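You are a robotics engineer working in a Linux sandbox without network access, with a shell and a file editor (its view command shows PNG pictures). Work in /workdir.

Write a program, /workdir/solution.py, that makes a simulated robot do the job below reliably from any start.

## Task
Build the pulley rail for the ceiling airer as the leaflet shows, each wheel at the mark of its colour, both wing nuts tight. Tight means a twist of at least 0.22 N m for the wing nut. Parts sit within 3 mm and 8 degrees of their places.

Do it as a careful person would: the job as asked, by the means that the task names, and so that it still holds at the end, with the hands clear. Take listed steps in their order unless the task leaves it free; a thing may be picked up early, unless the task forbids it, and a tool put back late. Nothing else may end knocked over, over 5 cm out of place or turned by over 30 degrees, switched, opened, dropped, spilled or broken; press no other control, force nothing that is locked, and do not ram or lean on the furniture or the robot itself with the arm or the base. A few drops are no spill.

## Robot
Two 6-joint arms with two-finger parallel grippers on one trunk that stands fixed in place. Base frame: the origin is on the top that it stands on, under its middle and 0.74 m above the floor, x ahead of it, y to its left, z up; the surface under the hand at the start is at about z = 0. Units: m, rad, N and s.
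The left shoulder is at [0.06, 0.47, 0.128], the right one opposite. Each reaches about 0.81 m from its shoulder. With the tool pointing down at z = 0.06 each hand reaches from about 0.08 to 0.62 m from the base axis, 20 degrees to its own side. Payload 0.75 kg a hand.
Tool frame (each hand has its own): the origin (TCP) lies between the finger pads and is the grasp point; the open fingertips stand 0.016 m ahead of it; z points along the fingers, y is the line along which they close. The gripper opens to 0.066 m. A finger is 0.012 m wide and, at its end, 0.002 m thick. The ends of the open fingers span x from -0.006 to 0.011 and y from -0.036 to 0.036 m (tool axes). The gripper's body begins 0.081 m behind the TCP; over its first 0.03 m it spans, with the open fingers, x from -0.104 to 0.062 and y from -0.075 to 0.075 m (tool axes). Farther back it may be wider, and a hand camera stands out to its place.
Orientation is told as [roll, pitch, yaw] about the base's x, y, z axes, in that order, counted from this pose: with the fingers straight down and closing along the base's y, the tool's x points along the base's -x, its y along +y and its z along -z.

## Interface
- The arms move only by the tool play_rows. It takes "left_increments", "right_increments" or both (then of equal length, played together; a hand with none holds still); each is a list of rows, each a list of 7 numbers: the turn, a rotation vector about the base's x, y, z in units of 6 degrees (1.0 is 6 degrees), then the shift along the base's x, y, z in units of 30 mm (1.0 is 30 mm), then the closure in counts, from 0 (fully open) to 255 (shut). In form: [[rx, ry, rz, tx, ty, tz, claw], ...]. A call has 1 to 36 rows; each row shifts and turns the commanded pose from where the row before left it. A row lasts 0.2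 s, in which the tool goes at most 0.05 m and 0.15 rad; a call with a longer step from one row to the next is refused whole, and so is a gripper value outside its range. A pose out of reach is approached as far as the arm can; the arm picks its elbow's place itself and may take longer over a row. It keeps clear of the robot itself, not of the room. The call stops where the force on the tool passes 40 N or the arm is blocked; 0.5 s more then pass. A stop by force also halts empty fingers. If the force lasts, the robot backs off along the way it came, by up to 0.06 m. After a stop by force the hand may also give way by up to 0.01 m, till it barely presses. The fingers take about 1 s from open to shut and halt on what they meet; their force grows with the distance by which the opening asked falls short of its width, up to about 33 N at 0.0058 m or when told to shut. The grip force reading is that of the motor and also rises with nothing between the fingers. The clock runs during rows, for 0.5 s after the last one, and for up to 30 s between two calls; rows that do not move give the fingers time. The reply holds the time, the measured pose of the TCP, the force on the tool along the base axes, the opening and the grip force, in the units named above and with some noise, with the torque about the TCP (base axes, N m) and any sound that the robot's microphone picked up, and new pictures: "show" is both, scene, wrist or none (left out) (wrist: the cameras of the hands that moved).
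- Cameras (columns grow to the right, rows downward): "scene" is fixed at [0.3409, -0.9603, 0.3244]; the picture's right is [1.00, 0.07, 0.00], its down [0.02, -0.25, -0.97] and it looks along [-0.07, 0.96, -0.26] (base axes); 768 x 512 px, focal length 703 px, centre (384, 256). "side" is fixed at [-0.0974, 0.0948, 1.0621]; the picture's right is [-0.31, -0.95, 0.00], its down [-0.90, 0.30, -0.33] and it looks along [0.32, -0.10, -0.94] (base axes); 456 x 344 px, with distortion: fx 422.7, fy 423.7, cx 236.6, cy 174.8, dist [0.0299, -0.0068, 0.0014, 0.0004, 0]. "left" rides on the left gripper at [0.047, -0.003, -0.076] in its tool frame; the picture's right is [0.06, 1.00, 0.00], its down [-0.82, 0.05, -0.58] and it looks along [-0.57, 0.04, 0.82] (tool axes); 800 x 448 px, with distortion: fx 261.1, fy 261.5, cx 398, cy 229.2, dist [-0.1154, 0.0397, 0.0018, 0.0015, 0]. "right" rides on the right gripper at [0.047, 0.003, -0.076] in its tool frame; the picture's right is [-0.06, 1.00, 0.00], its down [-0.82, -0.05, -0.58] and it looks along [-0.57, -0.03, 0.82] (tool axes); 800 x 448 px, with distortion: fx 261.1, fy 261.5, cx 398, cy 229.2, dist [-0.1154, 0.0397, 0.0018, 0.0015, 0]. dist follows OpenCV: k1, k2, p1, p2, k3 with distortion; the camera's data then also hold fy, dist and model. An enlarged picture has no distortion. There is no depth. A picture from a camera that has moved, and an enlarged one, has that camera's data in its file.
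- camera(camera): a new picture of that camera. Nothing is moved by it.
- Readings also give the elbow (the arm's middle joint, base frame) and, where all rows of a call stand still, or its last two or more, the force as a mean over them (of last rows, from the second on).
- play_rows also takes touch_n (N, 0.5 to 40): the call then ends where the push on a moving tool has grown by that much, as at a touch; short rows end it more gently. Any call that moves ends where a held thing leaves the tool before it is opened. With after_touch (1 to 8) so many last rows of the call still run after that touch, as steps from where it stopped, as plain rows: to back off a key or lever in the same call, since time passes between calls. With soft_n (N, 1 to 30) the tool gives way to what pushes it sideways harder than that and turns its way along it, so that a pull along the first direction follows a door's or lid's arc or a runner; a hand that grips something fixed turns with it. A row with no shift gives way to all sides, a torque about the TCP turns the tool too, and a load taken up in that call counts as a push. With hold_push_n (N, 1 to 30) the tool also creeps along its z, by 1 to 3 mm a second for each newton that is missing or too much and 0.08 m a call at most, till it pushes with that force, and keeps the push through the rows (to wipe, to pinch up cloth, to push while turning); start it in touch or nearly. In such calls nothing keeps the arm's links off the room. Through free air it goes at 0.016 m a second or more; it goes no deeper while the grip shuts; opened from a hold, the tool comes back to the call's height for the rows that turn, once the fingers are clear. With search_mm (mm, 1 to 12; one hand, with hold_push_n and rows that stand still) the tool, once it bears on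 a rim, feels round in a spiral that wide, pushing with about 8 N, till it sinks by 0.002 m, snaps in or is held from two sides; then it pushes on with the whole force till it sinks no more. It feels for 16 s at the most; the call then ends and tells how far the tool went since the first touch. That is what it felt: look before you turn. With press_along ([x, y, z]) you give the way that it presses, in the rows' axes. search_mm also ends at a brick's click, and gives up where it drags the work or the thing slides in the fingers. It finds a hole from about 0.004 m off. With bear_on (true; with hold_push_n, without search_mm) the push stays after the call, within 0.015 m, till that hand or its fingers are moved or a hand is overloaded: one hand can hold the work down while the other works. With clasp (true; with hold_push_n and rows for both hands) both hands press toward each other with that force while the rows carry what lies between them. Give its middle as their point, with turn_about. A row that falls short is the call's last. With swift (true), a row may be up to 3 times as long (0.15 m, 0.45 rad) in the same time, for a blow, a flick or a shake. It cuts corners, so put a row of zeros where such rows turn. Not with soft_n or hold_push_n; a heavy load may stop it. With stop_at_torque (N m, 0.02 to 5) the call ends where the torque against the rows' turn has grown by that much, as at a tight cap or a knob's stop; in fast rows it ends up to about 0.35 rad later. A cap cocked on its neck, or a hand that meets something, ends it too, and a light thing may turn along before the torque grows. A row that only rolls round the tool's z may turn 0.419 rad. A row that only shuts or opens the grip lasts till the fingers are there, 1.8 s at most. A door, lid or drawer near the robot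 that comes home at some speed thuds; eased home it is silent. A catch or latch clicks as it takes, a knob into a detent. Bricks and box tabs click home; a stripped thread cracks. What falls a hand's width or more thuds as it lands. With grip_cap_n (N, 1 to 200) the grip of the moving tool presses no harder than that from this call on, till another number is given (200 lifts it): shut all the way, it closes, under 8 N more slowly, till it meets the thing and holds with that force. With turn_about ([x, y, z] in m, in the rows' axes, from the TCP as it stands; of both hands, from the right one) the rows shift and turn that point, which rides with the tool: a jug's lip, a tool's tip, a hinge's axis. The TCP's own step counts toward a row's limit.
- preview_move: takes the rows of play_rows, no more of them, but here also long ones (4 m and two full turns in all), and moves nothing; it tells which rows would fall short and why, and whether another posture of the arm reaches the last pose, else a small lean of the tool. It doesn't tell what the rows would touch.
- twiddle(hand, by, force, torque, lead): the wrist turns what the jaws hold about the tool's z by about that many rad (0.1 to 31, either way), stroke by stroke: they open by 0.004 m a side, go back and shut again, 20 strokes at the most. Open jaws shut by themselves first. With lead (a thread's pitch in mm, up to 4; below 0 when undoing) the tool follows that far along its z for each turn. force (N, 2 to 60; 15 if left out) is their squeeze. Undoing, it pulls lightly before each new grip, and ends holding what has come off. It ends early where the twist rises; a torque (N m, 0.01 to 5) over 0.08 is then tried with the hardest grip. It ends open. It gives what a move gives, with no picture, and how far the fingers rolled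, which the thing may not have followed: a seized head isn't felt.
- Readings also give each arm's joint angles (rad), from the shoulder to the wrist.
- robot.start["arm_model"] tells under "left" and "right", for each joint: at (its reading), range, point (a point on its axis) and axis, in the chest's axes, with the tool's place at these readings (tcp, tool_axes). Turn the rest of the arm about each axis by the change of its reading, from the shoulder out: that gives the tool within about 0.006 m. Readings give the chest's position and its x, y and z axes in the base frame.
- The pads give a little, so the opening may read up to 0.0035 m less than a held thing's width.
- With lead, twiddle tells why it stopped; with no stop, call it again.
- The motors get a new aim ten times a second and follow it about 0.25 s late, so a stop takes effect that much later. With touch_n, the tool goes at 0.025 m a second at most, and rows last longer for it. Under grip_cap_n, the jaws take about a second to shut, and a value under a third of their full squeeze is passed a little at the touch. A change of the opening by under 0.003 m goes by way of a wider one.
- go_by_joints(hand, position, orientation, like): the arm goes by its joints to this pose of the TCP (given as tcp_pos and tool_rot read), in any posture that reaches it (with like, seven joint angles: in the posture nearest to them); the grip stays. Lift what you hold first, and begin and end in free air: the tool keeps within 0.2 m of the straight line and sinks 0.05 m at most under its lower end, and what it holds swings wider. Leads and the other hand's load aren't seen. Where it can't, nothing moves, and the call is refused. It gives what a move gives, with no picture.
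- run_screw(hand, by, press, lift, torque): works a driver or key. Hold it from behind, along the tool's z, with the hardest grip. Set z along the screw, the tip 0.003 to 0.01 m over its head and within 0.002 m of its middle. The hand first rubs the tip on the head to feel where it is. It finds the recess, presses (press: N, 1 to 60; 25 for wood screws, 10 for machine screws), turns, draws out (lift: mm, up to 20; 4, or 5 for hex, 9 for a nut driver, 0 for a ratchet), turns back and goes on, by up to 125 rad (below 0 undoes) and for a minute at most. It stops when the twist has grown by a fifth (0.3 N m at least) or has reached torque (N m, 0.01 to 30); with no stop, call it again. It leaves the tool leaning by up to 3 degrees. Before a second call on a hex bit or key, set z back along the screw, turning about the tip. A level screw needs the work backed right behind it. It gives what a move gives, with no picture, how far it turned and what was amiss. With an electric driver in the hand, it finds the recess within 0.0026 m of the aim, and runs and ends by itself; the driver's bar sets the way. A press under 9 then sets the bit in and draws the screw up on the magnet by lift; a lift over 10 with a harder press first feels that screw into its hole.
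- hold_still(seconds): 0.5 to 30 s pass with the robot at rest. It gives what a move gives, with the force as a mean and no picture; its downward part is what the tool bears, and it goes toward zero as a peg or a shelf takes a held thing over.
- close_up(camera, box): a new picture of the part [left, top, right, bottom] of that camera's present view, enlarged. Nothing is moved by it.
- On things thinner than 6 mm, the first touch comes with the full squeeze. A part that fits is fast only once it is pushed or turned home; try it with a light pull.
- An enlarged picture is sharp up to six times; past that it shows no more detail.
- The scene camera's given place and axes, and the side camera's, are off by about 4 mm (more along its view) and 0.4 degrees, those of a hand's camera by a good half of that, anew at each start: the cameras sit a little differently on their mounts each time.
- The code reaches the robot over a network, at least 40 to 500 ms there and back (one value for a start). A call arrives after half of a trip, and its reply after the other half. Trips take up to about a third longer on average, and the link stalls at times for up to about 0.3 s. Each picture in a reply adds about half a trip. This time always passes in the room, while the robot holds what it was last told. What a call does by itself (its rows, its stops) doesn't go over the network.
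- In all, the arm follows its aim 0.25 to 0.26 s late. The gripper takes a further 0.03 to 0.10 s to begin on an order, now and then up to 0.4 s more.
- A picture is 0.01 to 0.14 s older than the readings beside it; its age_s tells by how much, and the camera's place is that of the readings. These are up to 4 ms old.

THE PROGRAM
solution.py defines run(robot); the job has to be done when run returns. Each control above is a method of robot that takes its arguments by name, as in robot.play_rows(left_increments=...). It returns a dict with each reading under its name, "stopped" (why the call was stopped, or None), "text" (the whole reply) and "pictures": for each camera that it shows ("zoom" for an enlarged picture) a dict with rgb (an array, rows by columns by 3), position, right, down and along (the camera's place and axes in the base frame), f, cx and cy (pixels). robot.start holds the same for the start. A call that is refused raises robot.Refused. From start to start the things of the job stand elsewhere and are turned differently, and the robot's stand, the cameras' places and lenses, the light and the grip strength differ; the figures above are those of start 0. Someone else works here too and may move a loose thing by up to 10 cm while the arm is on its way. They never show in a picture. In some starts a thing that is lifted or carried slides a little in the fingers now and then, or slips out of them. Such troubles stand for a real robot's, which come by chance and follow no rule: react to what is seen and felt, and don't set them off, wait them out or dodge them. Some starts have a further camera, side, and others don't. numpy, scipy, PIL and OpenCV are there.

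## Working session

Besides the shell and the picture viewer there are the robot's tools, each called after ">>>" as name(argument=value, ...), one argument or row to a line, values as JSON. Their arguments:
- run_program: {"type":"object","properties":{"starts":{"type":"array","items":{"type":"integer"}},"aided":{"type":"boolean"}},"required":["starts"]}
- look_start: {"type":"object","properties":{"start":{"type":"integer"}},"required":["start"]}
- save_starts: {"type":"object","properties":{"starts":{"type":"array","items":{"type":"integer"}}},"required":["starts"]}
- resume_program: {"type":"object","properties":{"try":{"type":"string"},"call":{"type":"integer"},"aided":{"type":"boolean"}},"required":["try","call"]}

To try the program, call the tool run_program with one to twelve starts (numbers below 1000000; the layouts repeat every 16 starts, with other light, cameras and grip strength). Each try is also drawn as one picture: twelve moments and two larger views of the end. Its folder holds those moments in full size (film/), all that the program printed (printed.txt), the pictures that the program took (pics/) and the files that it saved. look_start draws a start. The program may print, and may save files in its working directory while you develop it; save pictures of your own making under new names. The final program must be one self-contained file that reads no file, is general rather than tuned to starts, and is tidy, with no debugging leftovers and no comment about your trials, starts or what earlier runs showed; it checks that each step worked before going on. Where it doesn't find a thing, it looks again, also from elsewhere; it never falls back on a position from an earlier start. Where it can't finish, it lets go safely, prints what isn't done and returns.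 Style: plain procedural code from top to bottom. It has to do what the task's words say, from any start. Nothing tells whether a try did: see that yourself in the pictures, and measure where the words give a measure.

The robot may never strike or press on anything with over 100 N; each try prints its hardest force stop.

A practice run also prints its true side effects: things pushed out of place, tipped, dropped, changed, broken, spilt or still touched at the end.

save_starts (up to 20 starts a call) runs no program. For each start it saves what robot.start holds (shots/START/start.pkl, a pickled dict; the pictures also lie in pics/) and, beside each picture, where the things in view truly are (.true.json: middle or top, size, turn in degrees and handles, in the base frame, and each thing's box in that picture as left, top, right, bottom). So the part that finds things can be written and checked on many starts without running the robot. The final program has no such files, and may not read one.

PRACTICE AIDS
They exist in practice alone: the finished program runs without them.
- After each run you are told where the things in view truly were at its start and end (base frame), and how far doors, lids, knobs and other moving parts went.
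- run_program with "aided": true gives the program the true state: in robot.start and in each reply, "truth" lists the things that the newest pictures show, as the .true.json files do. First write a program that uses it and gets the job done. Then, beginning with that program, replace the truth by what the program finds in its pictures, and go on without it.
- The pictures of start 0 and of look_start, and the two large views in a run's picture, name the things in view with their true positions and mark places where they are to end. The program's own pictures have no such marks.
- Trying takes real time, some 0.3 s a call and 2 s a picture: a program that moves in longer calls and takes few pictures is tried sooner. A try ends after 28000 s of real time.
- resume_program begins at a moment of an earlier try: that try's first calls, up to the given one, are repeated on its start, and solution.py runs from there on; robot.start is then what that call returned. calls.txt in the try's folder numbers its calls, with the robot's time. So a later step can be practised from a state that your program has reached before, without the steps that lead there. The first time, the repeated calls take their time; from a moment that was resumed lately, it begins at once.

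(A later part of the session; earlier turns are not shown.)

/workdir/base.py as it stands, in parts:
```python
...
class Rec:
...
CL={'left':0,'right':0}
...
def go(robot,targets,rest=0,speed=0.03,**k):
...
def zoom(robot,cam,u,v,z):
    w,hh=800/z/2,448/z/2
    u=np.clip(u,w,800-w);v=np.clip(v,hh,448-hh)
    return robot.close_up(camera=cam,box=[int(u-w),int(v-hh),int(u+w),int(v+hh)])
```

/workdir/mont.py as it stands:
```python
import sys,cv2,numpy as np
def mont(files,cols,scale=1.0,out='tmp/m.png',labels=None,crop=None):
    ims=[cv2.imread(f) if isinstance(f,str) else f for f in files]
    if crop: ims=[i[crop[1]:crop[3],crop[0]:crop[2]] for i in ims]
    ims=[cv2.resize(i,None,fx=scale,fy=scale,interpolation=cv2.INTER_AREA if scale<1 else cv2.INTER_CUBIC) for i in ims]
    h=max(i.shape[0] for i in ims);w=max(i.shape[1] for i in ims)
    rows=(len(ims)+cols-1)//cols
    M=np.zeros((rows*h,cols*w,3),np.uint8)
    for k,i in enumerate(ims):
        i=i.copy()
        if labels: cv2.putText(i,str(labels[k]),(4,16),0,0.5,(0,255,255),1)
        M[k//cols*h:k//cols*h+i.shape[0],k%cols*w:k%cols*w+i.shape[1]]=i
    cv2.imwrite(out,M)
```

View /workdir/tmp/m1.png

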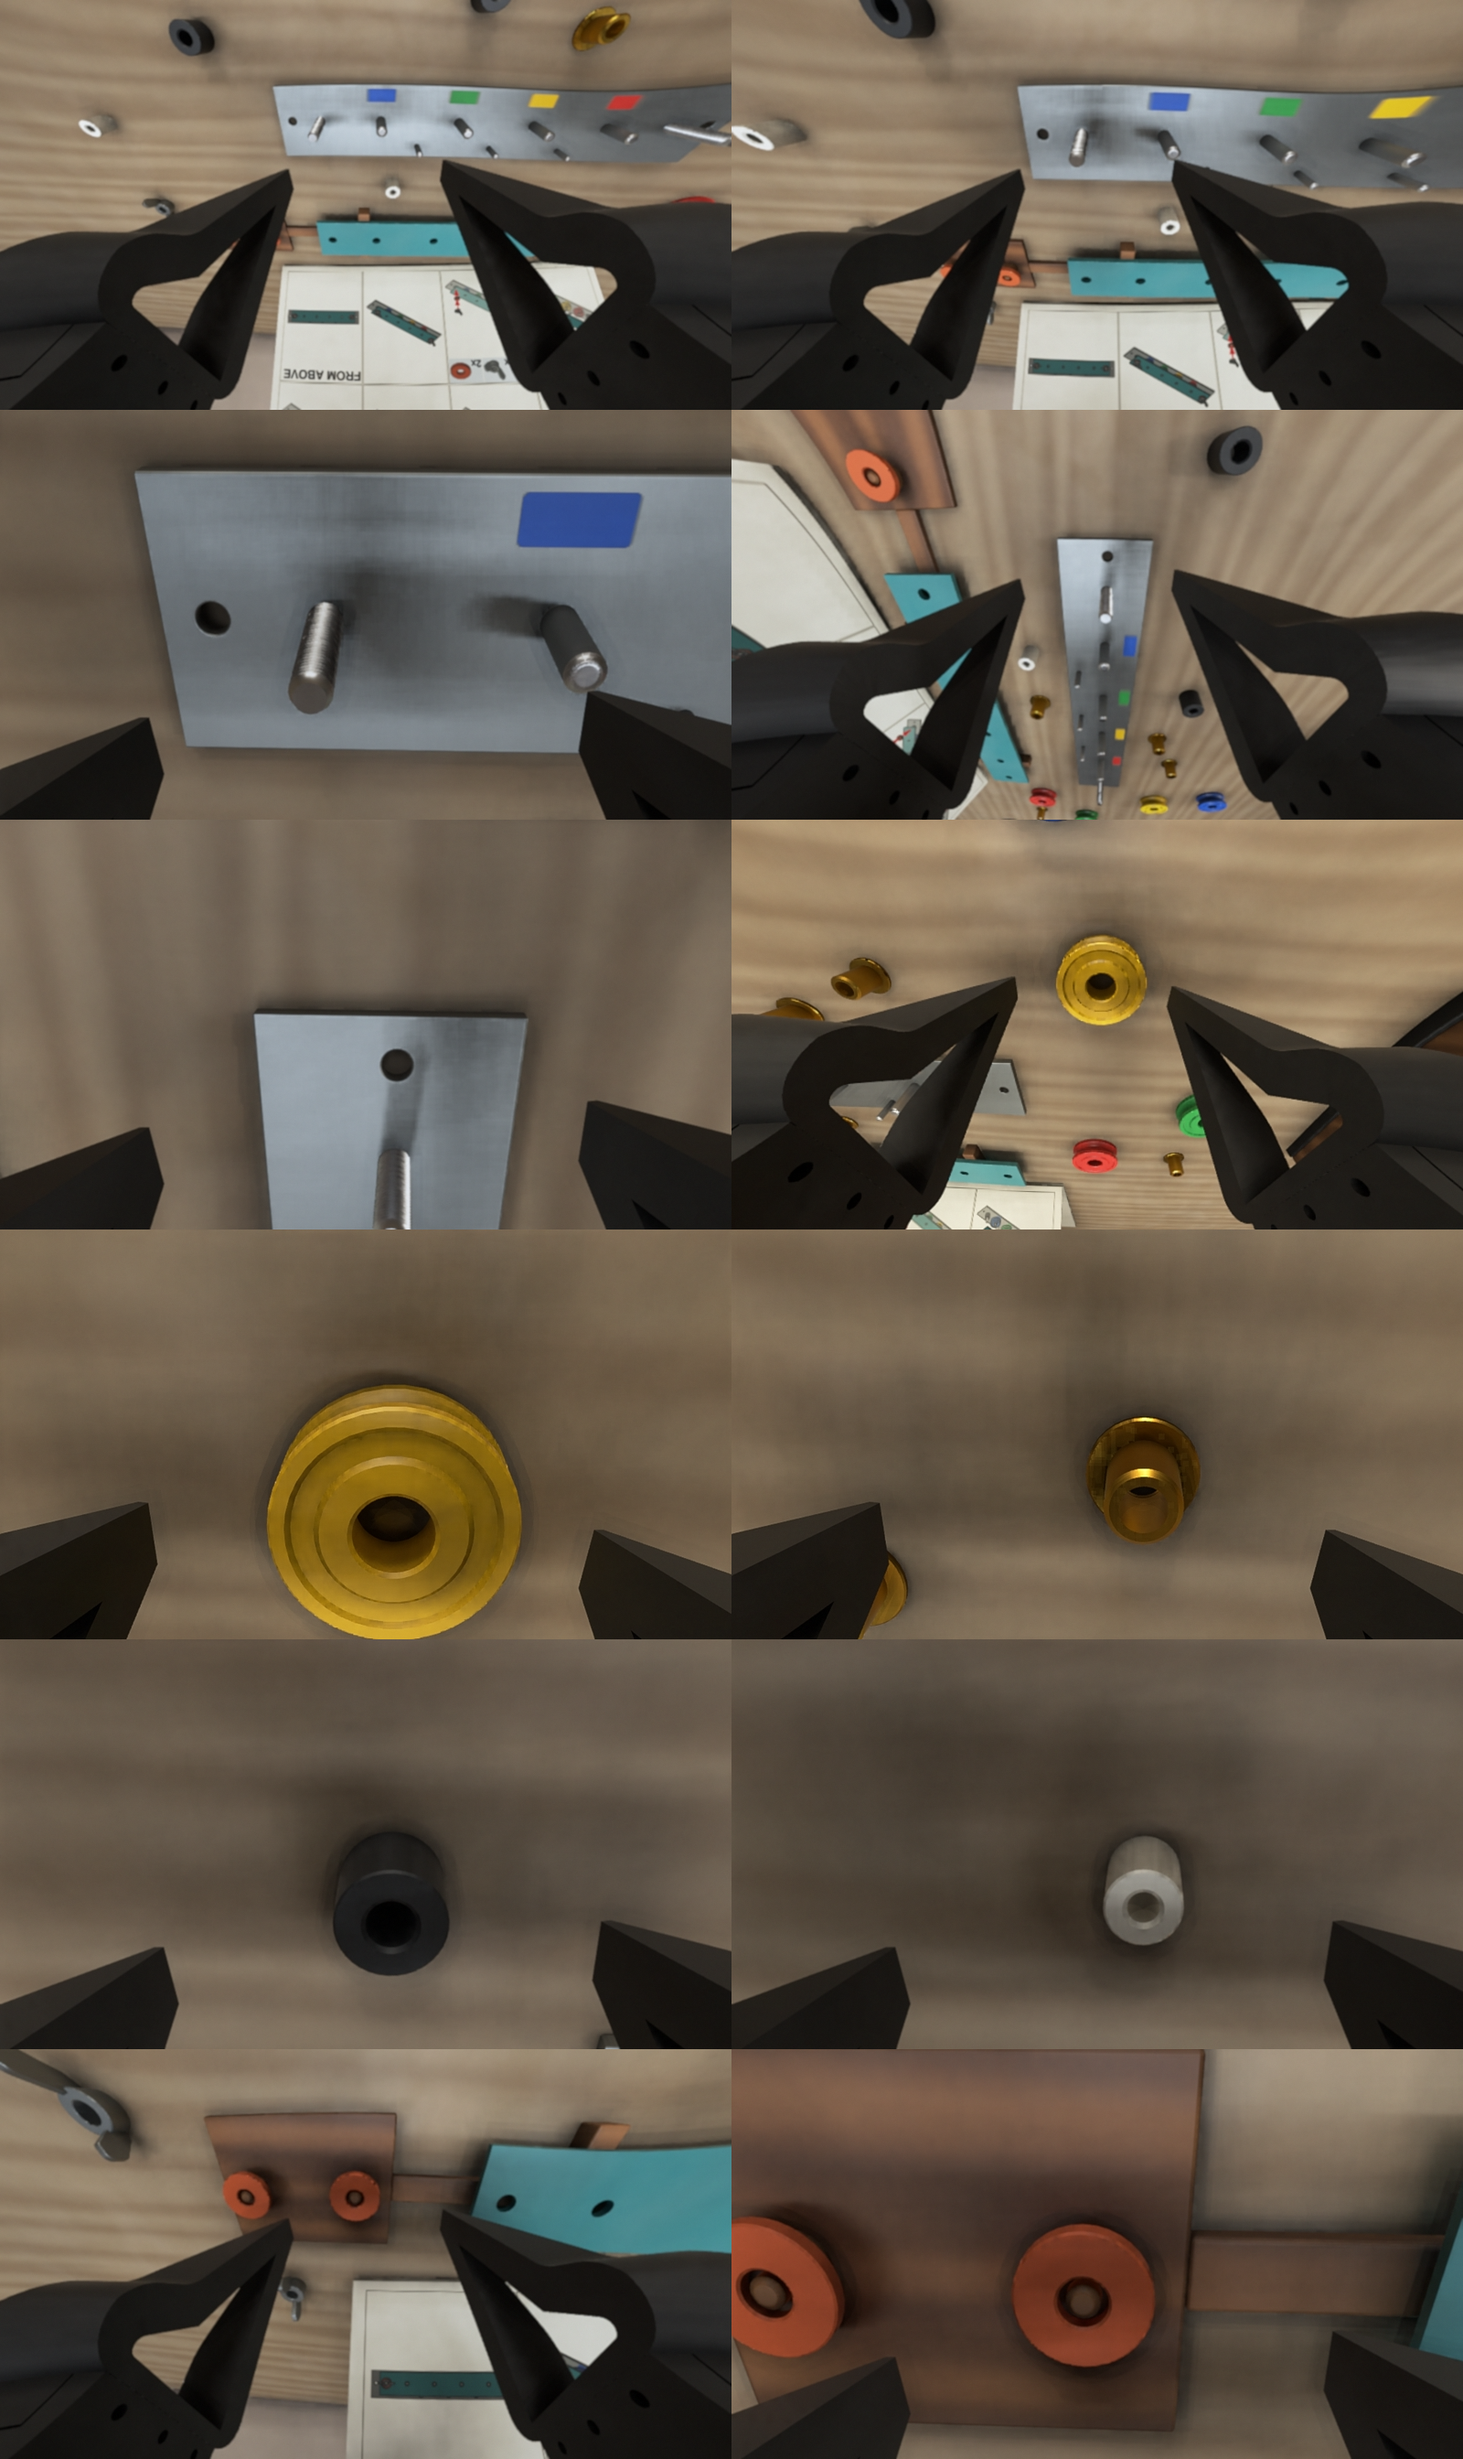

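```bash
cd /workdir; cat > dev.py <<'E'
import numpy as np, cv2, json, glob, pickle, os
from scipy.spatial.transform import Rotation as Rot
from scipy.optimize import least_squares
from mont import mont
np.set_printoptions(precision=3,suppress=True,linewidth=200)
R0=np.diag([-1.,1.,-1.])
def rotm(rpy): return Rot.from_euler('xyz',rpy).as_matrix()@R0
def load(f):
    f=f[:-4] if f.endswith('.png') else f
    p=json.load(open(f+'.json')); p['rgb']=cv2.imread(f+'.png')[:,:,::-1].copy(); return p
def campose(p):
    R=np.array([p['right'],p['down'],p['along']],float).T
    u,_,v=np.linalg.svd(R); T=np.eye(4); T[:3,:3]=u@v; T[:3,3]=p['position']; return T
def proj(p,P):
    x=P[...,0]/P[...,2]; y=P[...,1]/P[...,2]
    if 'dist' in p:
        k1,k2,p1,p2,k3=p['dist']; r=x*x+y*y; s=1+r*(k1+r*(k2+r*k3))
        x,y=x*s+2*p1*x*y+p2*(r+2*x*x), y*s+p1*(r+2*y*y)+2*p2*x*y
    return np.stack([p['f']*x+p['cx']-.5,p.get('fy',p['f'])*y+p['cy']-.5],-1)
def app(T,P): return P@T[:3,:3].T+T[:3,3]
def inv(T): return np.linalg.inv(T)
def se3(r,t):
    T=np.eye(4); T[:3,:3]=Rot.from_rotvec(r).as_matrix(); T[:3,3]=t; return T
def topview(p,T,x0,x1,y0,y1,z,res):
    # T: object->camera
    xs=np.arange(x0,x1,res); ys=np.arange(y1,y0,-res)
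    X,Y=np.meshgrid(xs,ys); P=app(T,np.stack([X,Y,np.full_like(X,z)],-1))
    uv=proj(p,P).astype(np.float32); uv[P[...,2]<0.01]=-1
    return cv2.remap(p['rgb'],uv[...,0],uv[...,1],cv2.INTER_LINEAR)
E
cat > t1.py <<'E'
from dev import *
W=se3([0,0,-np.pi/2],[0.302,-0.05,0])
ims=[]
for f in ['runs/004_start1/pics/001_right','runs/004_start1/pics/001_left','runs/004_start17/pics/001_right','runs/004_start17/pics/001_left','runs/004_start1/pics/007_right','runs/004_start1/pics/007_left']:
    p=load(f); T=inv(campose(p))@W
    im=topview(p,T,-.22,.22,-.06,.06,.005,.0005)[:,:,::-1].copy()
    cv2.rectangle(im,(80,60),(800,180),(0,255,0),1); ims.append(im)
mont(ims,2,1,'tmp/m1.png')
E
python3 t1.py
```

```text
(no output)
```

View /workdir/tmp/m1.png

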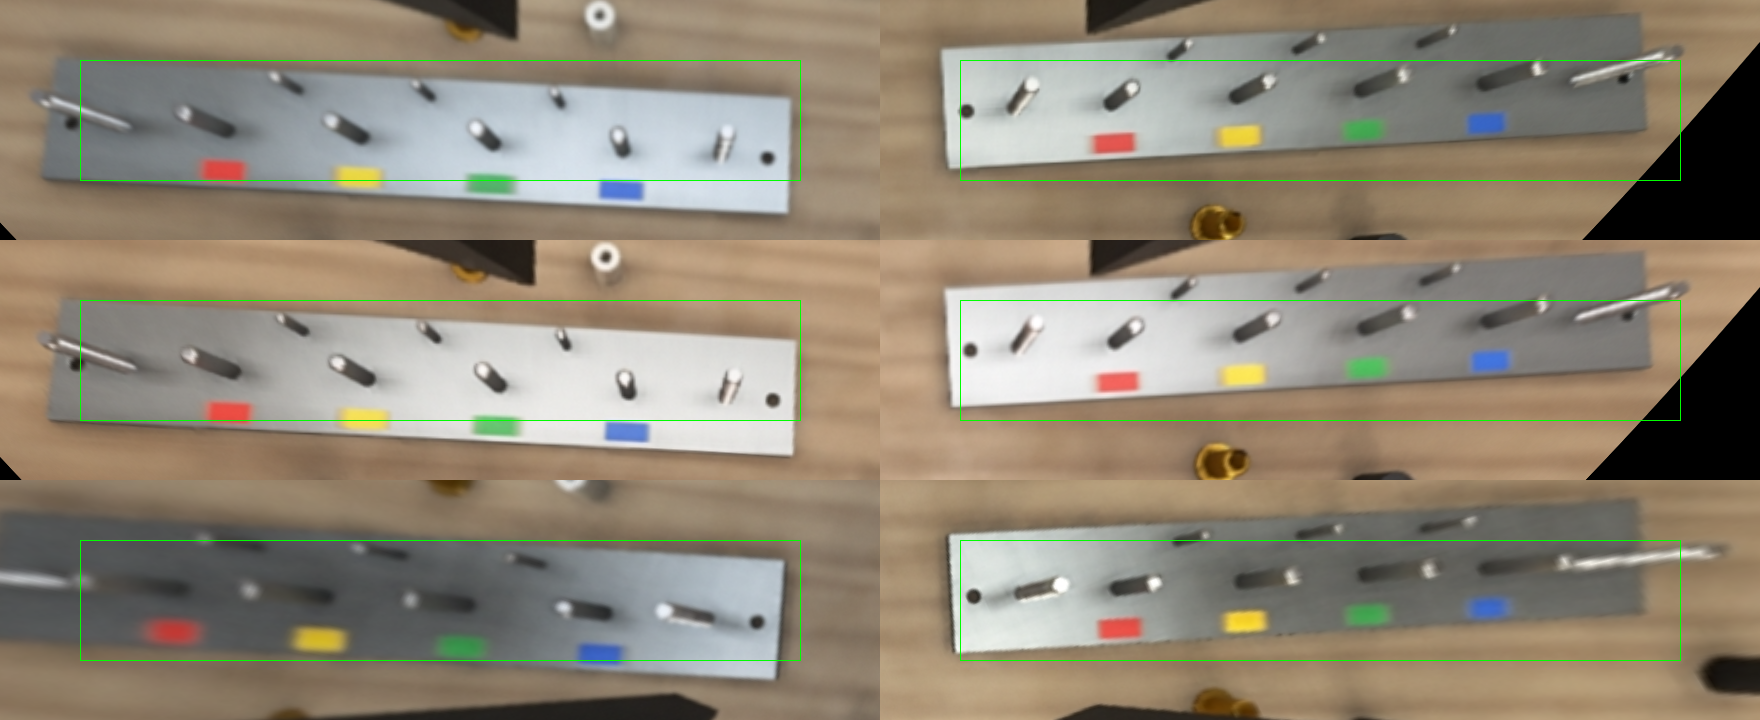

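```bash
cd /workdir; cat > fit0.py <<'E'
from dev import *
def seg(a,b,step):
    a=np.array(a,float);b=np.array(b,float);L=np.linalg.norm(b-a);n=step if isinstance(step,int) else max(2,int(L/step))
    s=(np.arange(n)+.5)/n
    return np.c_[a+(b-a)*s[:,None],np.tile((b-a)/L,(n,1))]
def ring(x,y,z,r,n,a0=0,a1=2*np.pi):
    a=a0+(a1-a0)*(np.arange(n)+.5)/n
    return np.c_[x+r*np.cos(a),y+r*np.sin(a),np.full(n,z),-np.sin(a),np.cos(a),np.zeros(n)]
def sides(x,y,r,z0,z1,eye,n):
    d=np.hypot(eye[0]-x,eye[1]-y);b=np.arctan2(eye[1]-y,eye[0]-x);w=np.arccos(min(r/d,1))
    return np.vstack([seg([x+r*np.cos(a),y+r*np.sin(a),z0],[x+r*np.cos(a),y+r*np.sin(a),z1],n) for a in(b-w,b+w)])
def hidden(P,eye,cyls):
    out=np.zeros(len(P),bool); D=eye-P
    for x,y,r,z0,z1 in cyls:
        t0=np.clip((z0-P[:,2])/D[:,2],0,1);t1=np.clip((z1-P[:,2])/D[:,2],0,1)
        q=P[:,:2]-[x,y]; t=np.clip(-(q*D[:,:2]).sum(1)/(D[:,:2]**2).sum(1),t0,t1)
        out|=(t1>t0+1e-4)&(np.linalg.norm(q+t[:,None]*D[:,:2],axis=1)<r)
    return out
def prep(p,s=0.8):
    return cv2.GaussianBlur(np.sqrt(p['rgb'].astype(np.float32)+4),(0,0),s)
def search(p,I,T,S,rad):
    uv=proj(p,app(T,S[:,:3])); t=proj(p,app(T,S[:,:3]+1e-4*S[:,3:6]))-uv
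    t/=np.linalg.norm(t,axis=1)[:,None]+1e-12; n=np.c_[-t[:,1],t[:,0]]
    s=np.arange(-rad-1,rad+1.01,.5)
    pr=0
    for o in(-1.5,0,1.5):
        q=(uv[:,None]+o*t[:,None]+s[None,:,None]*n[:,None]).astype(np.float32)
        pr=pr+cv2.remap(I,q[...,0],q[...,1],cv2.INTER_LINEAR,borderMode=cv2.BORDER_REPLICATE)/3
    g=pr[:,2:]-pr[:,:-2]; m=g.mean(2); c=g-m[...,None]
    g=np.sqrt(m*m+6*(c*c).mean(2)); s=s[1:-1]
    pk=(g[:,1:-1]>=g[:,:-2])&(g[:,1:-1]>g[:,2:])
    sc=pk*np.sqrt(g[:,1:-1])*np.exp(-.5*(s[1:-1]/(rad*.8))**2)
    k=sc.argmax(1)+1;i=np.arange(len(k))
    a,b,c=g[i,k-1],g[i,k],g[i,k+1]
    d=s[k]+.5*.5*(a-c)/np.minimum(a-2*b+c,-1e-9)
    H,W=I.shape[:2]
    ok=(sc.max(1)>0)&(b>0.08)&(uv[:,0]>3)&(uv[:,0]<W-4)&(uv[:,1]>3)&(uv[:,1]<H-4)&(app(T,S[:,:3])[:,2]>.02)
    d=np.where(ok,d,0)
    return uv+d[:,None]*n,n,ok,b
def draw(p,T,S,ok=None,sc=1):
    im=cv2.resize(p['rgb'][:,:,::-1],None,fx=sc,fy=sc,interpolation=cv2.INTER_CUBIC)
    uv=(proj(p,app(T,S[:,:3]))+.5)*sc-.5
    for i,q in enumerate(uv):
        if abs(q).max()<5000: cv2.circle(im,(int(round(q[0])),int(round(q[1]))),1,(0,255,0) if ok is None or ok[i] else (0,0,255),-1)
    return im
E
cat > t2.py <<'E'
from fit0 import *
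W=se3([0,0,-np.pi/2],[0.302,-0.05,0])
G=dict(zt=.005,hx=.168,hr=.0035,sx=.144,sr=.004,sh=.041,a1=.032,a2=.096,ar=.004,ah=.029,px=.064,py=.022,pr=.0025,ph=.021,my0=-.027,my1=-.017,mw=.011)
def model(g,eye,pins=True):
    z=g['zt'];o=[]
    for s in(1,-1):
        o.append(seg([-.178,s*.03,0 if s*eye[1]>.03 else z],[.178,s*.03,0 if s*eye[1]>.03 else z],60) if s*eye[1]<.04 else seg([-.178,s*.03,z],[.178,s*.03,z],60))
        o.append(seg([s*.18,-.028,z],[s*.18,.028,z],14))
        o.append(ring(s*g['hx'],0,z,g['hr'],12))
    ax=[-g['a2'],-g['a1'],g['a1'],g['a2']]
    for x in ax:
        w=g['mw']
        o+=[seg([x-w+.002,y,z],[x+w-.002,y,z],6) for y in(g['my0'],g['my1'])]+[seg([x+s*w,g['my0']+.002,z],[x+s*w,g['my1']-.002,z],4) for s in(1,-1)]
    cyl=[(x,0,g['ar'],z,g['ah']) for x in ax]+[(s*g['sx'],0,g['sr'],z,g['sh']) for s in(1,-1)]+[(s*g['px'],g['py'],g['pr'],z,g['ph']) for s in(1,0,-1)]
    o=np.vstack(o); h=hidden(o[:,:3],eye,[(x,y,r+.002,a,b+.002) for x,y,r,a,b in cyl])
    if pins:
        q=[]
        for x,y,r,a,b in cyl:
            q.append(sides(x,y,r,a+.002,b-.003,eye,6))
            an=np.arctan2(y-eye[1],x-eye[0])
            q.append(ring(x,y,b-.0008,r,6,an-1.3,an+1.3))
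        q=np.vstack(q); o=np.vstack([o,q]); h=np.r_[h,np.zeros(len(q),bool)]
    return o,~h
def marks(p,T):
    hsv=cv2.cvtColor(p['rgb'],cv2.COLOR_RGB2HSV); out=[]
    for x,(h0,h1) in zip([-.096,-.032,.032,.096],[(170,186),(20,35),(50,80),(100,120)]):
        h=hsv[...,0].astype(int); h=np.where((h<10)&(h0>160),h+180,h)
        m=((h>=h0)&(h<=h1)&(hsv[...,1]>110)&(hsv[...,2]>60)).astype(np.uint8)
        n,lab,st,c=cv2.connectedComponentsWithStats(m)
        P=np.array([x,-.022,.005]); u=proj(p,app(T,P))
        best=[(np.linalg.norm(c[i]-u),i) for i in range(1,n) if st[i,4]>15]
        if best and min(best)[0]<45*p['f']/261: out.append((P,c[min(best)[1]]))
    return out
def fingermask(p):
    v=cv2.GaussianBlur(p['rgb'].max(2),(0,0),1)<55
    n,lab,st,c=cv2.connectedComponentsWithStats(v.astype(np.uint8))
    m=np.isin(lab,[i for i in range(1,n) if st[i,4]>3000])
    return cv2.dilate(m.astype(np.uint8),np.ones((9,9)))>0
def corr(p,I,T,g,rad,pins):
    eye=inv(T)[:3,3]; S,vis=model(g,eye,pins); q,n,ok,b=search(p,I,T,S,rad)
    qi=np.clip(q.round().astype(int),0,[799,447]); ok&=vis&~p['fm'][qi[:,1],qi[:,0]]
    Pc=app(T,S[:,:3]); ok&=np.hypot(Pc[:,0],Pc[:,1])/Pc[:,2]<1.6
    return S,q,n,ok
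if __name__=='__main__':
  V=[]
  for run in('004_start1','004_start17'):
    for f in sorted(glob.glob(f'runs/{run}/pics/0*.png')):
        k=int(os.path.basename(f)[:3])
        if k>21 or 'scene' in f or 'side' in f or k in(10,11): continue
        p=load(f); C=campose(p); T=inv(C)@W; m=marks(p,T)
        if len(m)<1: continue
        P=np.array([a for a,b in m]);U=np.array([b for a,b in m])
        r=least_squares(lambda x:np.r_[(proj(p,app(se3(x[:3],x[3:])@T,P))-U).ravel(),x[:3]/.05,x[3:]/.005],np.zeros(6),loss='soft_l1')
        T=se3(r.x[:3],r.x[3:])@T; I=prep(p); p['fm']=fingermask(p)
        for rad in(12,8,5,3,2):
            S,q,n,ok=corr(p,I,T,G,rad*(1 if 'dist' in p else 2),rad<6)
            r=least_squares(lambda x:((proj(p,app(se3(x[:3],x[3:])@T,S[ok,:3]))-q[ok])*n[ok]).sum(1),np.zeros(6),loss='cauchy',f_scale=rad/4,x_scale=[1,1,1,.1,.1,.1])
            T=se3(r.x[:3],r.x[3:])@T
        good=(abs(r.fun)<1).mean()
        print(f,len(m),ok.sum(),round(good,2))
        if good>.6: V.append([f,p,I,T])
  keys=list(G)
  for it in range(3):
    Cs=[corr(p,I,T,G,2.5*(1 if 'dist' in p else 2),True) for f,p,I,T in V]
    def res(x):
        g=dict(zip(keys,x)); g['zt']=.005
        return np.concatenate([((proj(p,app(T,model(g,inv(T)[:3,3])[0][ok,:3]))-q[ok])*n[ok]).sum(1) for (f,p,I,T),(S,q,n,ok) in zip(V,Cs)])
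    r=least_squares(res,[G[k] for k in keys],loss='cauchy',f_scale=.5,x_scale=1e-3,max_nfev=6); G=dict(zip(keys,r.x))
    print({k:round(float(v)*1e3,2) for k,v in G.items()})
    for v in V:
        f,p,I,T=v
        S,q,n,ok=corr(p,I,T,G,2.5*(1 if 'dist' in p else 2),True)
        r=least_squares(lambda x:((proj(p,app(se3(x[:3],x[3:])@T,S[ok,:3]))-q[ok])*n[ok]).sum(1),np.zeros(6),loss='cauchy',f_scale=.5,x_scale=[1,1,1,.1,.1,.1])
        v[3]=se3(r.x[:3],r.x[3:])@T
  pickle.dump((G,[(f,T) for f,p,I,T in V]),open('tmp/rail0.pkl','wb'))
  mont([draw(p,T,*model(G,inv(T)[:3,3]),sc=1) for f,p,I,T in V[2:8]],2,1,'tmp/m1.png')
E
time python3 t2.py | sed 's/runs.004_//; s/.pics.//' | paste -sd' ' | fold -w 220
```

```text
start1000_left.png 4 380 0.81 start1000_right.png 4 392 0.71 start1001_left.png 4 382 0.82 start1001_right.png 4 389 0.69 start1002_left.png 3 289 0.78 start1002_right.png 4 317 0.76 start1003_left.png 2 191 0.77 start10
03_right.png 3 198 0.82 start1005_zoom.png 1 70 0.76 start1006_zoom.png 1 87 0.75 start1007_left.png 4 389 0.83 start1007_right.png 4 377 0.86 start1008_left.png 4 376 0.82 start1008_right.png 4 364 0.8 start1012_left.pn
g 3 287 0.81 start1012_right.png 3 257 0.91 start1013_left.png 4 384 0.88 start1013_right.png 4 368 0.85 start1015_left.png 2 375 0.69 start1015_right.png 4 339 0.71 start1016_left.png 4 387 0.86 start1016_right.png 4 38
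9 0.85 start1018_left.png 3 188 0.77 start1018_right.png 4 340 0.78 start1019_left.png 2 122 0.71 start1019_right.png 4 221 0.8 start1021_left.png 4 303 0.85 start1021_right.png 4 347 0.79 start17000_left.png 4 380 0.86 
start17000_right.png 4 385 0.74 start17001_left.png 4 375 0.81 start17001_right.png 4 391 0.75 start17002_left.png 3 281 0.77 start17002_right.png 4 312 0.79 start17003_left.png 2 190 0.86 start17003_right.png 3 193 0.84
 start17005_zoom.png 1 84 0.88 start17006_zoom.png 1 86 0.76 start17007_left.png 4 385 0.83 start17007_right.png 4 378 0.84 start17008_left.png 4 381 0.81 start17008_right.png 4 375 0.83 start17012_left.png 3 285 0.85 st
art17012_right.png 3 243 0.88 start17013_left.png 4 382 0.84 start17013_right.png 4 370 0.87 start17015_left.png 2 372 0.69 start17015_right.png 4 341 0.73 start17016_left.png 4 386 0.88 start17016_right.png 4 393 0.84 s
tart17018_left.png 3 239 0.77 start17018_right.png 4 343 0.79 start17019_left.png 2 112 0.82 start17019_right.png 4 226 0.81 start17021_left.png 4 320 0.82 start17021_right.png 3 356 0.82 {'zt': 5.0, 'hx': 168.26, 'hr': 
3.39, 'sx': 144.16, 'sr': 3.92, 'sh': 40.81, 'a1': 31.93, 'a2': 95.96, 'ar': 4.03, 'ah': 28.63, 'px': 64.08, 'py': 21.26, 'pr': 2.41, 'ph': 20.68, 'my0': -26.82, 'my1': -17.17, 'mw': 10.84} {'zt': 5.0, 'hx': 168.96, 'hr'
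: 2.83, 'sx': 144.26, 'sr': 3.84, 'sh': 40.51, 'a1': 31.93, 'a2': 96.01, 'ar': 4.05, 'ah': 28.41, 'px': 64.16, 'py': 21.11, 'pr': 2.38, 'ph': 20.52, 'my0': -26.83, 'my1': -17.13, 'mw': 10.75} {'zt': 5.0, 'hx': 168.96, 'h
r': 2.83, 'sx': 144.26, 'sr': 3.84, 'sh': 40.51, 'a1': 31.93, 'a2': 96.01, 'ar': 4.05, 'ah': 28.41, 'px': 64.16, 'py': 21.11, 'pr': 2.38, 'ph': 20.52, 'my0': -26.83, 'my1': -17.13, 'mw': 10.75}/workdir/fit0.py:10: RuntimeWarning: invalid value encountered in arccos
  d=np.hypot(eye[0]-x,eye[1]-y);b=np.arctan2(eye[1]-y,eye[0]-x);w=np.arccos(min(r/d,1))

real	0m21.027s
user	0m20.245s
sys	0m0.927s
```

View /workdir/tmp/m1.png

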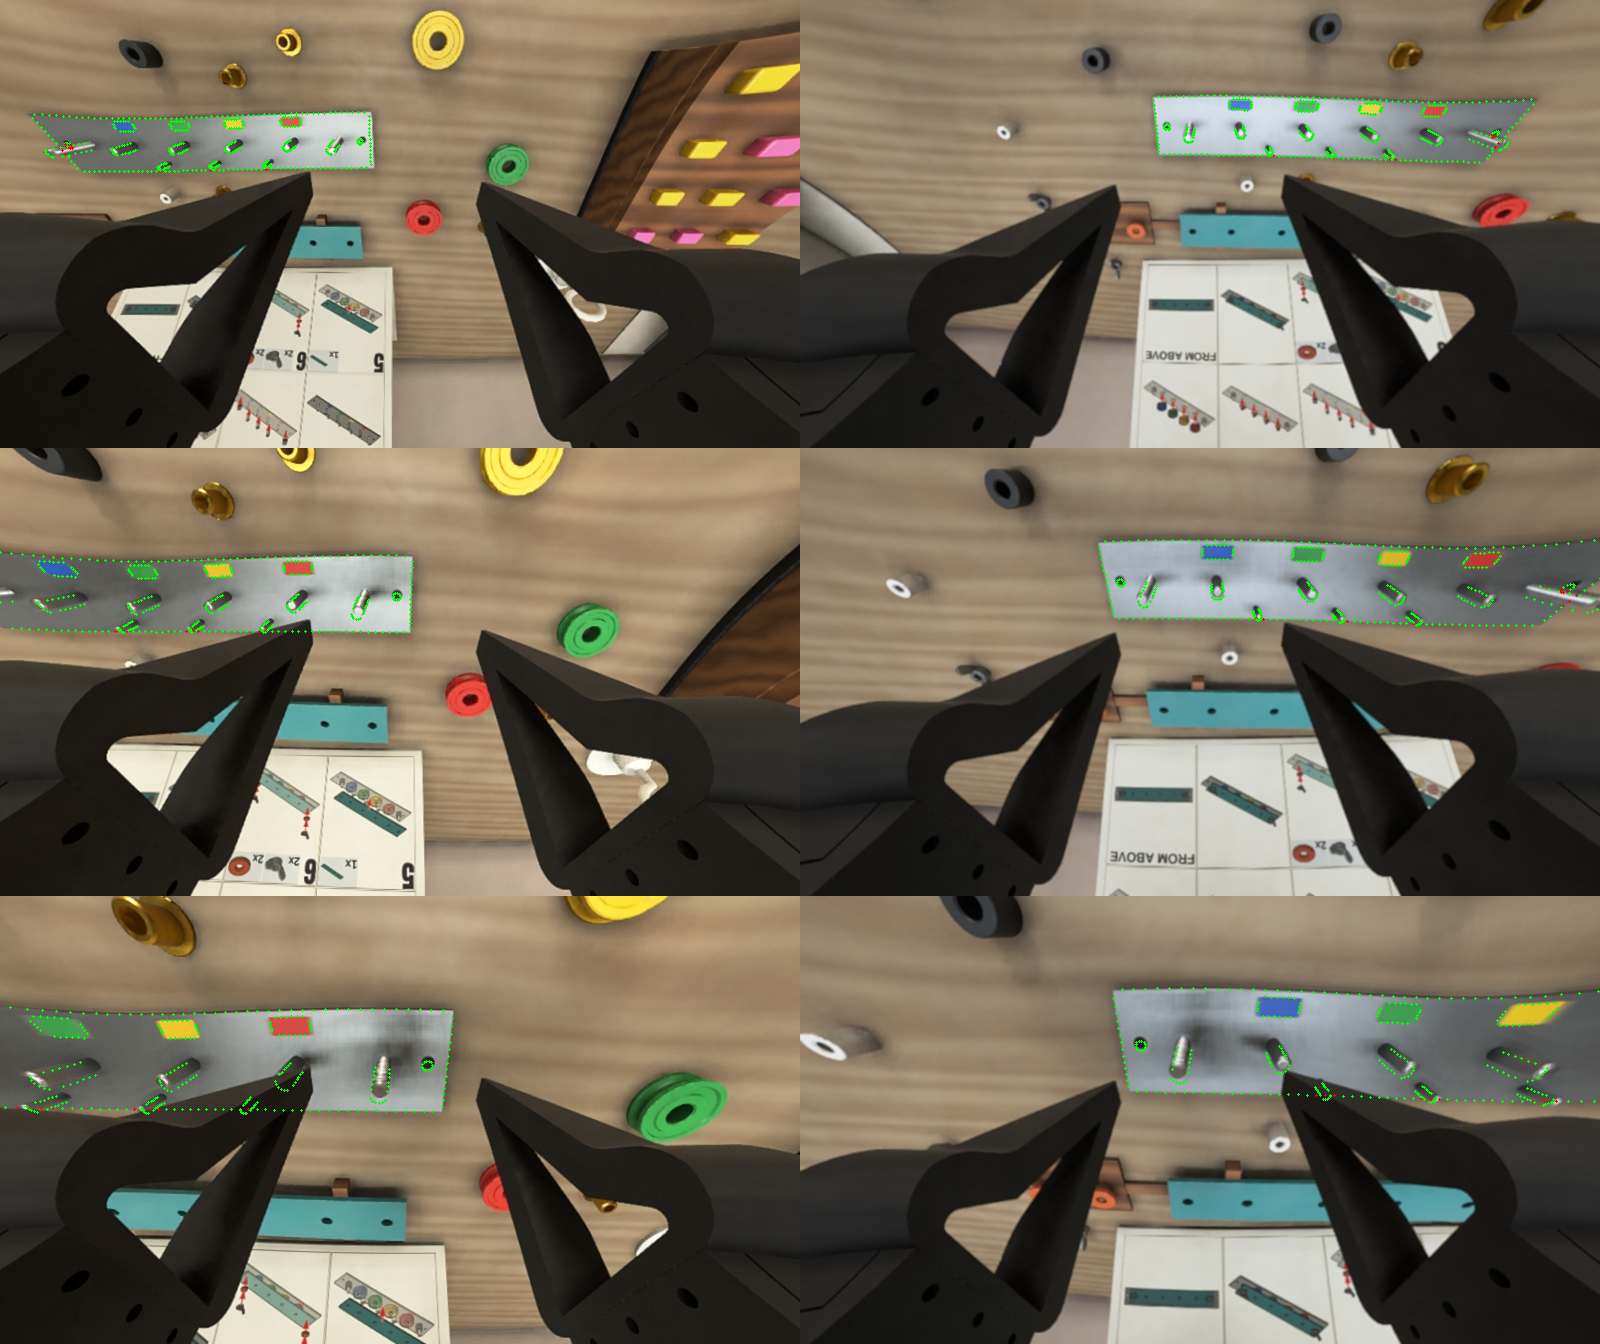

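```bash
cd /workdir; cat > t3.py <<'E'
from fit0 import *
G,V=pickle.load(open('tmp/rail0.pkl','rb'))
W=se3([0,0,-np.pi/2],[0.302,-0.05,0])
D=[]
for f,T in V:
    if 'zoom' in f: continue
    run=f.split('/')[1]; h='left' if 'left' in f else 'right'
    L=pickle.load(open(f'runs/{run}/log.pkl','rb')); p=load(f)
    rs=[l[2] for l in L if (h in l[2].get('pictures',{}) and np.allclose(l[2]['pictures'][h]['position'],p['position']))]
    r=rs[0] if rs else L[0][2]
    H=np.eye(4);H[:3,:3]=rotm(r[h+'_tool_rot']);H[:3,3]=r[h+'_tcp_pos']
    C=campose(p); X=inv(H)@C; Ct=W@inv(T); Ht=Ct@inv(X)
    D.append((run,h,H,Ht,np.array(r[h+'_joint angles']),L[0][2]['arm_model'][h],X,f))
for run,h,H,Ht,q,am,X,f in sorted(D,key=lambda d:(d[1],d[7][-13:])):
    e=Rot.from_matrix(Ht[:3,:3]@H[:3,:3].T).as_rotvec()
    print(run[9:],h[0],f.split('/')[-1][:3],H[:3,3].round(2),'dp',((Ht-H)[:3,3]*1e3).round(1),'dr',np.degrees(e).round(1),q[[0,1,3,4,5,6]].round(1))
pickle.dump(D,open('tmp/D.pkl','wb'))
E
python3 t3.py | sed 's/  */ /g'
```

```text
1 l 000 [0.34 0.08 0.2 ] dp [15.1 -3. -2.3] dr [-1.1 5.5 -3.4] [0.9 0.5 1. 0. 1.7 0.9]
17 l 000 [0.33 0.12 0.26] dp [21.1 -5.6 1.5] dr [-0. 5.7 -3.6] [0.9 0.3 1. 0. 1.8 0.9]
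1 l 001 [0.27 0.16 0.2 ] dp [ 2.9 -1.3 9.2] dr [-0.3 2.7 -3.1] [ 1. 0.1 1.6 -0. 1.5 1. ]
17 l 001 [0.27 0.16 0.2 ] dp [1.4 0.6 9.2] dr [-0.3 2.4 -3.2] [1. 0.1 1.6 0. 1.5 1. ]
1 l 002 [0.29 0.12 0.12] dp [-4.8 -1.4 -0. ] dr [-1.1 -0.3 -3.2] [ 1. 0.2 1.6 -0. 1.3 1. ]
17 l 002 [0.29 0.12 0.13] dp [-6.5 0.6 -0.3] dr [-1.1 -0.6 -3.4] [ 1. 0.2 1.6 -0. 1.3 1. ]
1 l 003 [0.3 0.1 0.07] dp [-5.2 -1.7 -0.1] dr [-0.9 -1. -3. ] [1. 0.4 1.6 0. 1.2 1. ]
17 l 003 [0.3 0.1 0.07] dp [-6.2 -0.6 0.3] dr [-0.4 -0.6 -3.1] [ 1. 0.4 1.6 -0. 1.2 1. ]
1 l 007 [0.3 0.15 0.14] dp [ 7.7 -1.2 3.1] dr [-0.7 4. -3.1] [ 0.9 0.2 1.6 0. 1.4 -0.3]
17 l 007 [0.3 0.15 0.15] dp [7.9 0.8 2.9] dr [-0.7 4.1 -3.2] [ 0.9 0.2 1.6 0. 1.4 -0.3]
1 l 008 [0.3 0.12 0.08] dp [ 4.6 -0.7 0.9] dr [-0.7 3.9 -3.1] [ 1. 0.3 1.7 0. 1.1 -0.6]
17 l 008 [0.3 0.12 0.08] dp [4. 1.1 1.2] dr [-0.7 3.7 -3.2] [ 1. 0.3 1.7 0. 1.1 -0.6]
1 l 012 [0.2 0.12 0.09] dp [-3.7 -0.9 -2.4] dr [-1.1 -0.2 -3.2] [ 1.2 0.2 1.8 -0. 1.2 0.6]
17 l 012 [0.2 0.12 0.09] dp [-4.7 0.6 -2.2] dr [-0.9 -0.5 -3.1] [ 1.2 0.2 1.8 -0. 1.2 0.6]
1 l 013 [0.12 0.16 0.1 ] dp [-2.6 -0.1 -3.1] dr [-1.1 0. -3.3] [ 1.4 -0.1 2.1 -0. 1.1 0.8]
17 l 013 [0.12 0.16 0.1 ] dp [-4.2 1.9 -2.7] dr [-1. -0.2 -3.4] [ 1.4 -0.1 2.1 -0. 1.1 0.8]
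1 l 015 [0.35 0.3 0.1 ] dp [ 1.6 -8. -1.2] dr [-1. 0.6 -3.1] [ 0.5 0. 2. 0. 1.2 -1.2]
17 l 015 [0.35 0.3 0.1 ] dp [-0.8 -7.1 -3.3] dr [-1.3 0.2 -3. ] [ 0.5 0. 2. 0. 1.2 -1.2]
1 l 016 [0.31 0.25 0.25] dp [17.3 -1.6 2.4] dr [-1.1 5.4 -3.3] [ 0.8 0.1 1.4 -0.1 1.9 -0.4]
17 l 016 [0.3 0.25 0.25] dp [18.4 0.5 1.6] dr [-1.3 5.7 -3.4] [ 0.8 0.1 1.4 -0.1 1.9 -0.4]
1 l 018 [0.28 0.25 0.2 ] dp [-64.9 -0.6 -24.3] dr [ -3.1 -20.2 -3.7] [0.7 0. 1.7 0.2 1.7 0.7]
17 l 018 [0.28 0.25 0.2 ] dp [-5.1 6.5 25.5] dr [-0.1 0.1 -3. ] [0.7 0. 1.7 0.2 1.7 0.7]
1 l 019 [0.28 0.25 0.24] dp [ 55.5 -52.1 193. ] dr [15.9 9.1 -3.8] [ 0.7 -0. 1.6 0.2 1.8 0.7]
17 l 019 [0.28 0.25 0.25] dp [ 9.7 -3.4 45.1] dr [ 2.2 2.8 -3.4] [ 0.7 -0. 1.6 0.2 1.8 0.7]
1 l 021 [0.28 0.25 0.25] dp [17.7 -0.6 16.7] dr [-1. 4.8 -2.9] [ 0.7 -0. 1.5 0.2 1.8 0.7]
17 l 021 [0.28 0.25 0.25] dp [16.9 1.5 16.2] dr [-1. 4.5 -3.1] [ 0.7 -0. 1.5 0.2 1.8 0.7]
1 r 000 [ 0.31 -0.16 0.24] dp [12.6 2. 2.3] dr [-2.7 -0.8 1.7] [0.9 0.1 1.4 0. 1.7 0.9]
17 r 000 [ 0.33 -0.13 0.21] dp [22.3 2.7 -1.6] dr [-1.7 2.3 2. ] [0.9 0.3 1.3 0. 1.6 0.9]
1 r 001 [ 0.27 -0.18 0.2 ] dp [2.1 1.2 0.5] dr [-2.2 -3.7 2.4] [0.9 0. 1.7 0. 1.5 0.9]
17 r 001 [ 0.27 -0.18 0.2 ] dp [6.4 4.7 1.2] dr [-2.3 -2.6 2.3] [0.9 0. 1.7 0. 1.5 0.9]
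1 r 002 [ 0.29 -0.16 0.13] dp [-1.3 2. 0.1] dr [-2. -4.5 3.3] [ 0.9 0.1 1.8 -0. 1.2 0.9]
17 r 002 [ 0.29 -0.16 0.13] dp [-0.7 5.2 0.5] dr [-2.3 -4.6 3.3] [ 0.9 0.1 1.8 -0. 1.2 0.9]
1 r 003 [ 0.3 -0.19 0.07] dp [-1. 2.4 1. ] dr [-2.1 -3.8 4.1] [0.9 0.2 1.9 0. 1.1 0.9]
17 r 003 [ 0.3 -0.19 0.07] dp [0.5 5. 1.2] dr [-2.2 -3.6 4.2] [0.9 0.2 1.9 0. 1.1 0.9]
1 r 007 [ 0.3 -0.26 0.14] dp [15.2 -2.5 3.6] dr [-3.2 1.3 3.3] [ 0.7 -0.1 1.9 0. 1.3 -0.5]
17 r 007 [ 0.3 -0.26 0.14] dp [11.7 0.2 5. ] dr [-3.5 0.9 3.3] [ 0.7 -0.1 1.9 0. 1.3 -0.5]
1 r 008 [ 0.3 -0.22 0.08] dp [ 9.7 -0.6 1.8] dr [-2.6 1.1 4.1] [ 0.8 0.1 2. 0. 1. -0.8]
17 r 008 [ 0.3 -0.22 0.08] dp [6.3 0.8 2.3] dr [-2.8 0.6 4.1] [ 0.8 0.1 2. 0. 1. -0.8]
1 r 012 [ 0.2 -0.2 0.09] dp [1.5 0.9 3.7] dr [-1.8 -3.3 3.5] [ 1.1 -0.1 2.1 -0. 1.1 0.5]
17 r 012 [ 0.2 -0.2 0.09] dp [ 2.9 4.4 -5.5] dr [-1.2 -5.2 4.3] [ 1.1 -0.1 2.1 -0. 1.1 0.5]
1 r 013 [ 0.12 -0.24 0.1 ] dp [ 4.5 1.6 -0.3] dr [-0.5 -4.4 3.9] [ 1.3 -0.3 2.3 -0. 1.1 0.7]
17 r 013 [ 0.12 -0.24 0.1 ] dp [3.6 4.8 0.1] dr [-0.8 -4.3 4. ] [ 1.3 -0.3 2.3 -0. 1.1 0.7]
1 r 015 [ 0.36 -0.38 0.1 ] dp [ 0.1 -1.6 -0.8] dr [-3.2 -2.4 3.6] [ 0.3 -0. 2.1 0. 1.1 -1.4]
17 r 015 [ 0.35 -0.38 0.1 ] dp [-2.3 -1. -0.3] dr [-3.4 -2.5 3.7] [ 0.3 -0. 2.1 0. 1.1 -1.4]
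1 r 016 [ 0.3 -0.3 0.25] dp [24.8 -0.7 5.7] dr [-3.2 1.5 1.9] [ 0.7 -0. 1.6 -0.2 1.9 -0.5]
17 r 016 [ 0.3 -0.3 0.25] dp [22.4 3.2 8.3] dr [-3.7 1.4 2.1] [ 0.7 -0. 1.6 -0.2 1.9 -0.5]
1 r 018 [ 0.29 -0.06 0.12] dp [-3.6 3.8 -0.7] dr [-1.9 -5.1 2.8] [ 1.1 0.4 1.3 -0. 1.4 1.1]
17 r 018 [ 0.29 -0.06 0.12] dp [-2.2 7. -0.3] dr [-2. -5. 2.8] [ 1.1 0.4 1.3 -0. 1.4 1.1]
1 r 019 [ 0.29 -0.02 0.07] dp [-5.8 3. -3. ] dr [-1.6 -4.8 3.3] [1.1 0.4 1.5 0.1 1. 1. ]
17 r 019 [ 0.29 -0.02 0.07] dp [-4.5 5.7 -1.8] dr [-1.7 -4.8 3.5] [1.1 0.4 1.5 0.1 1. 1. ]
1 r 021 [ 0.31 -0.1 0.2 ] dp [12.5 2.1 -4.9] dr [-2.3 0.5 1.5] [0.9 0.5 1. 0.3 1.9 0.9]
17 r 021 [ 0.31 -0.1 0.2 ] dp [14.7 5.2 -5.4] dr [-2.4 1. 1.8] [0.8 0.5 1. 0.3 1.9 0.9]
```

```bash
cd /workdir; cat >> base.py <<'E'
def proj(p,P):
    Rm=np.array([p['right'],p['down'],p['along']]); P=Rm@(np.array(P)-p['position'])
    x=P[0]/P[2]; y=P[1]/P[2]
    if 'dist' in p:
        k1,k2,p1,p2,k3=p['dist']; r=x*x+y*y; s=1+r*(k1+r*k2); x,y=x*s,y*s
    return p['f']*x+p['cx'],p['f']*y+p['cy']
def szoom(robot,P,z):
    u,v=proj(robot.start['pictures']['scene'],P); w,hh=384/z,256/z
    u=np.clip(u,w,768-w);v=np.clip(v,hh,512-hh)
    return robot.close_up(camera='scene',box=[int(u-w),int(v-hh),int(u+w),int(v+hh)])
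def grip(robot,h,c,**k):
    CL[h]=c
    r=robot.play_rows(**{h+'_increments':[[0]*6+[c]]},**k); print(h,c,r[h+'_finger_gap'],r[h+'_grasp_force'],r[h+'_tcp_pos'],r['stopped']); return r
E
cat > exp.py <<'E'
def run(robot):
    robot=Rec(robot)
    def side(h,P,yaw,z=4,back=0.085,zz=0.03):
        q=(P[0]-back*np.cos(yaw),P[1]-back*np.sin(yaw))
        go(robot,{h:((*q,0.10),(0,0,yaw))})
        r=go(robot,{h:((*q,zz),(0,0,yaw))},rest=2,show='wrist')
        u,v=proj(r['pictures'][h],P); zoom(robot,h,u,v,z)
        go(robot,{h:((*q,0.10),(0,0,yaw))})
    def top(h,P,yaw,zg,z=5,take=True):
        go(robot,{h:((*P[:2],0.10),(0,0,yaw))})
        r=go(robot,{h:((*P[:2],zg),(0,0,yaw))},rest=2,show='wrist')
        zoom(robot,h,398,180,z)
        if take:
            grip(robot,h,255,grip_cap_n=15)
            zoom(robot,h,398,180,z)
            go(robot,{h:((*P[:2],zg+0.025),(0,0,yaw))},show='wrist')
            zoom(robot,h,398,180,z)
            szoom(robot,(*P[:2],0.04),6)
            go(robot,{h:((*P[:2],zg),(0,0,yaw))})
            grip(robot,h,0)
        go(robot,{h:((*P[:2],0.10),(0,0,yaw))})
    side('left',(0.211,0.19,0.007),-0.3,3.5)
    top('left',(0.214,0.19,0.007),0,0.022,3)
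    side('left',(0.21,0.057,0.009),-1.0,5)
    top('left',(0.213,0.057,0.009),0,0.025)
    go(robot,{'left':((0.2,0.25,0.2),(0,0,0))})
    side('right',(0.238,-0.278,0.009),0,5)
    top('right',(0.238,-0.281,0.009),0,0.022)
    side('right',(0.298,-0.393,0.009),0.3,5)
    top('right',(0.298,-0.394,0.009),0,0.022)
    side('right',(0.43,-0.268,0.016),0,4)
    top('right',(0.43,-0.268,0.016),1.57,0.028,4)
    go(robot,{'right':((0.40,-0.36,0.15),(0,0,0))},show='wrist')
    side('right',(0.302,-0.194,0.03),0,3.5,zz=0.04)
    side('right',(0.302,-0.13,0.02),0,3.5,zz=0.04)
    for c in(50,100,150,200,255):
        grip(robot,'right',c,show='wrist',grip_cap_n=200)
E
cat base.py exp.py > solution.py
```

```text
(no output)
```

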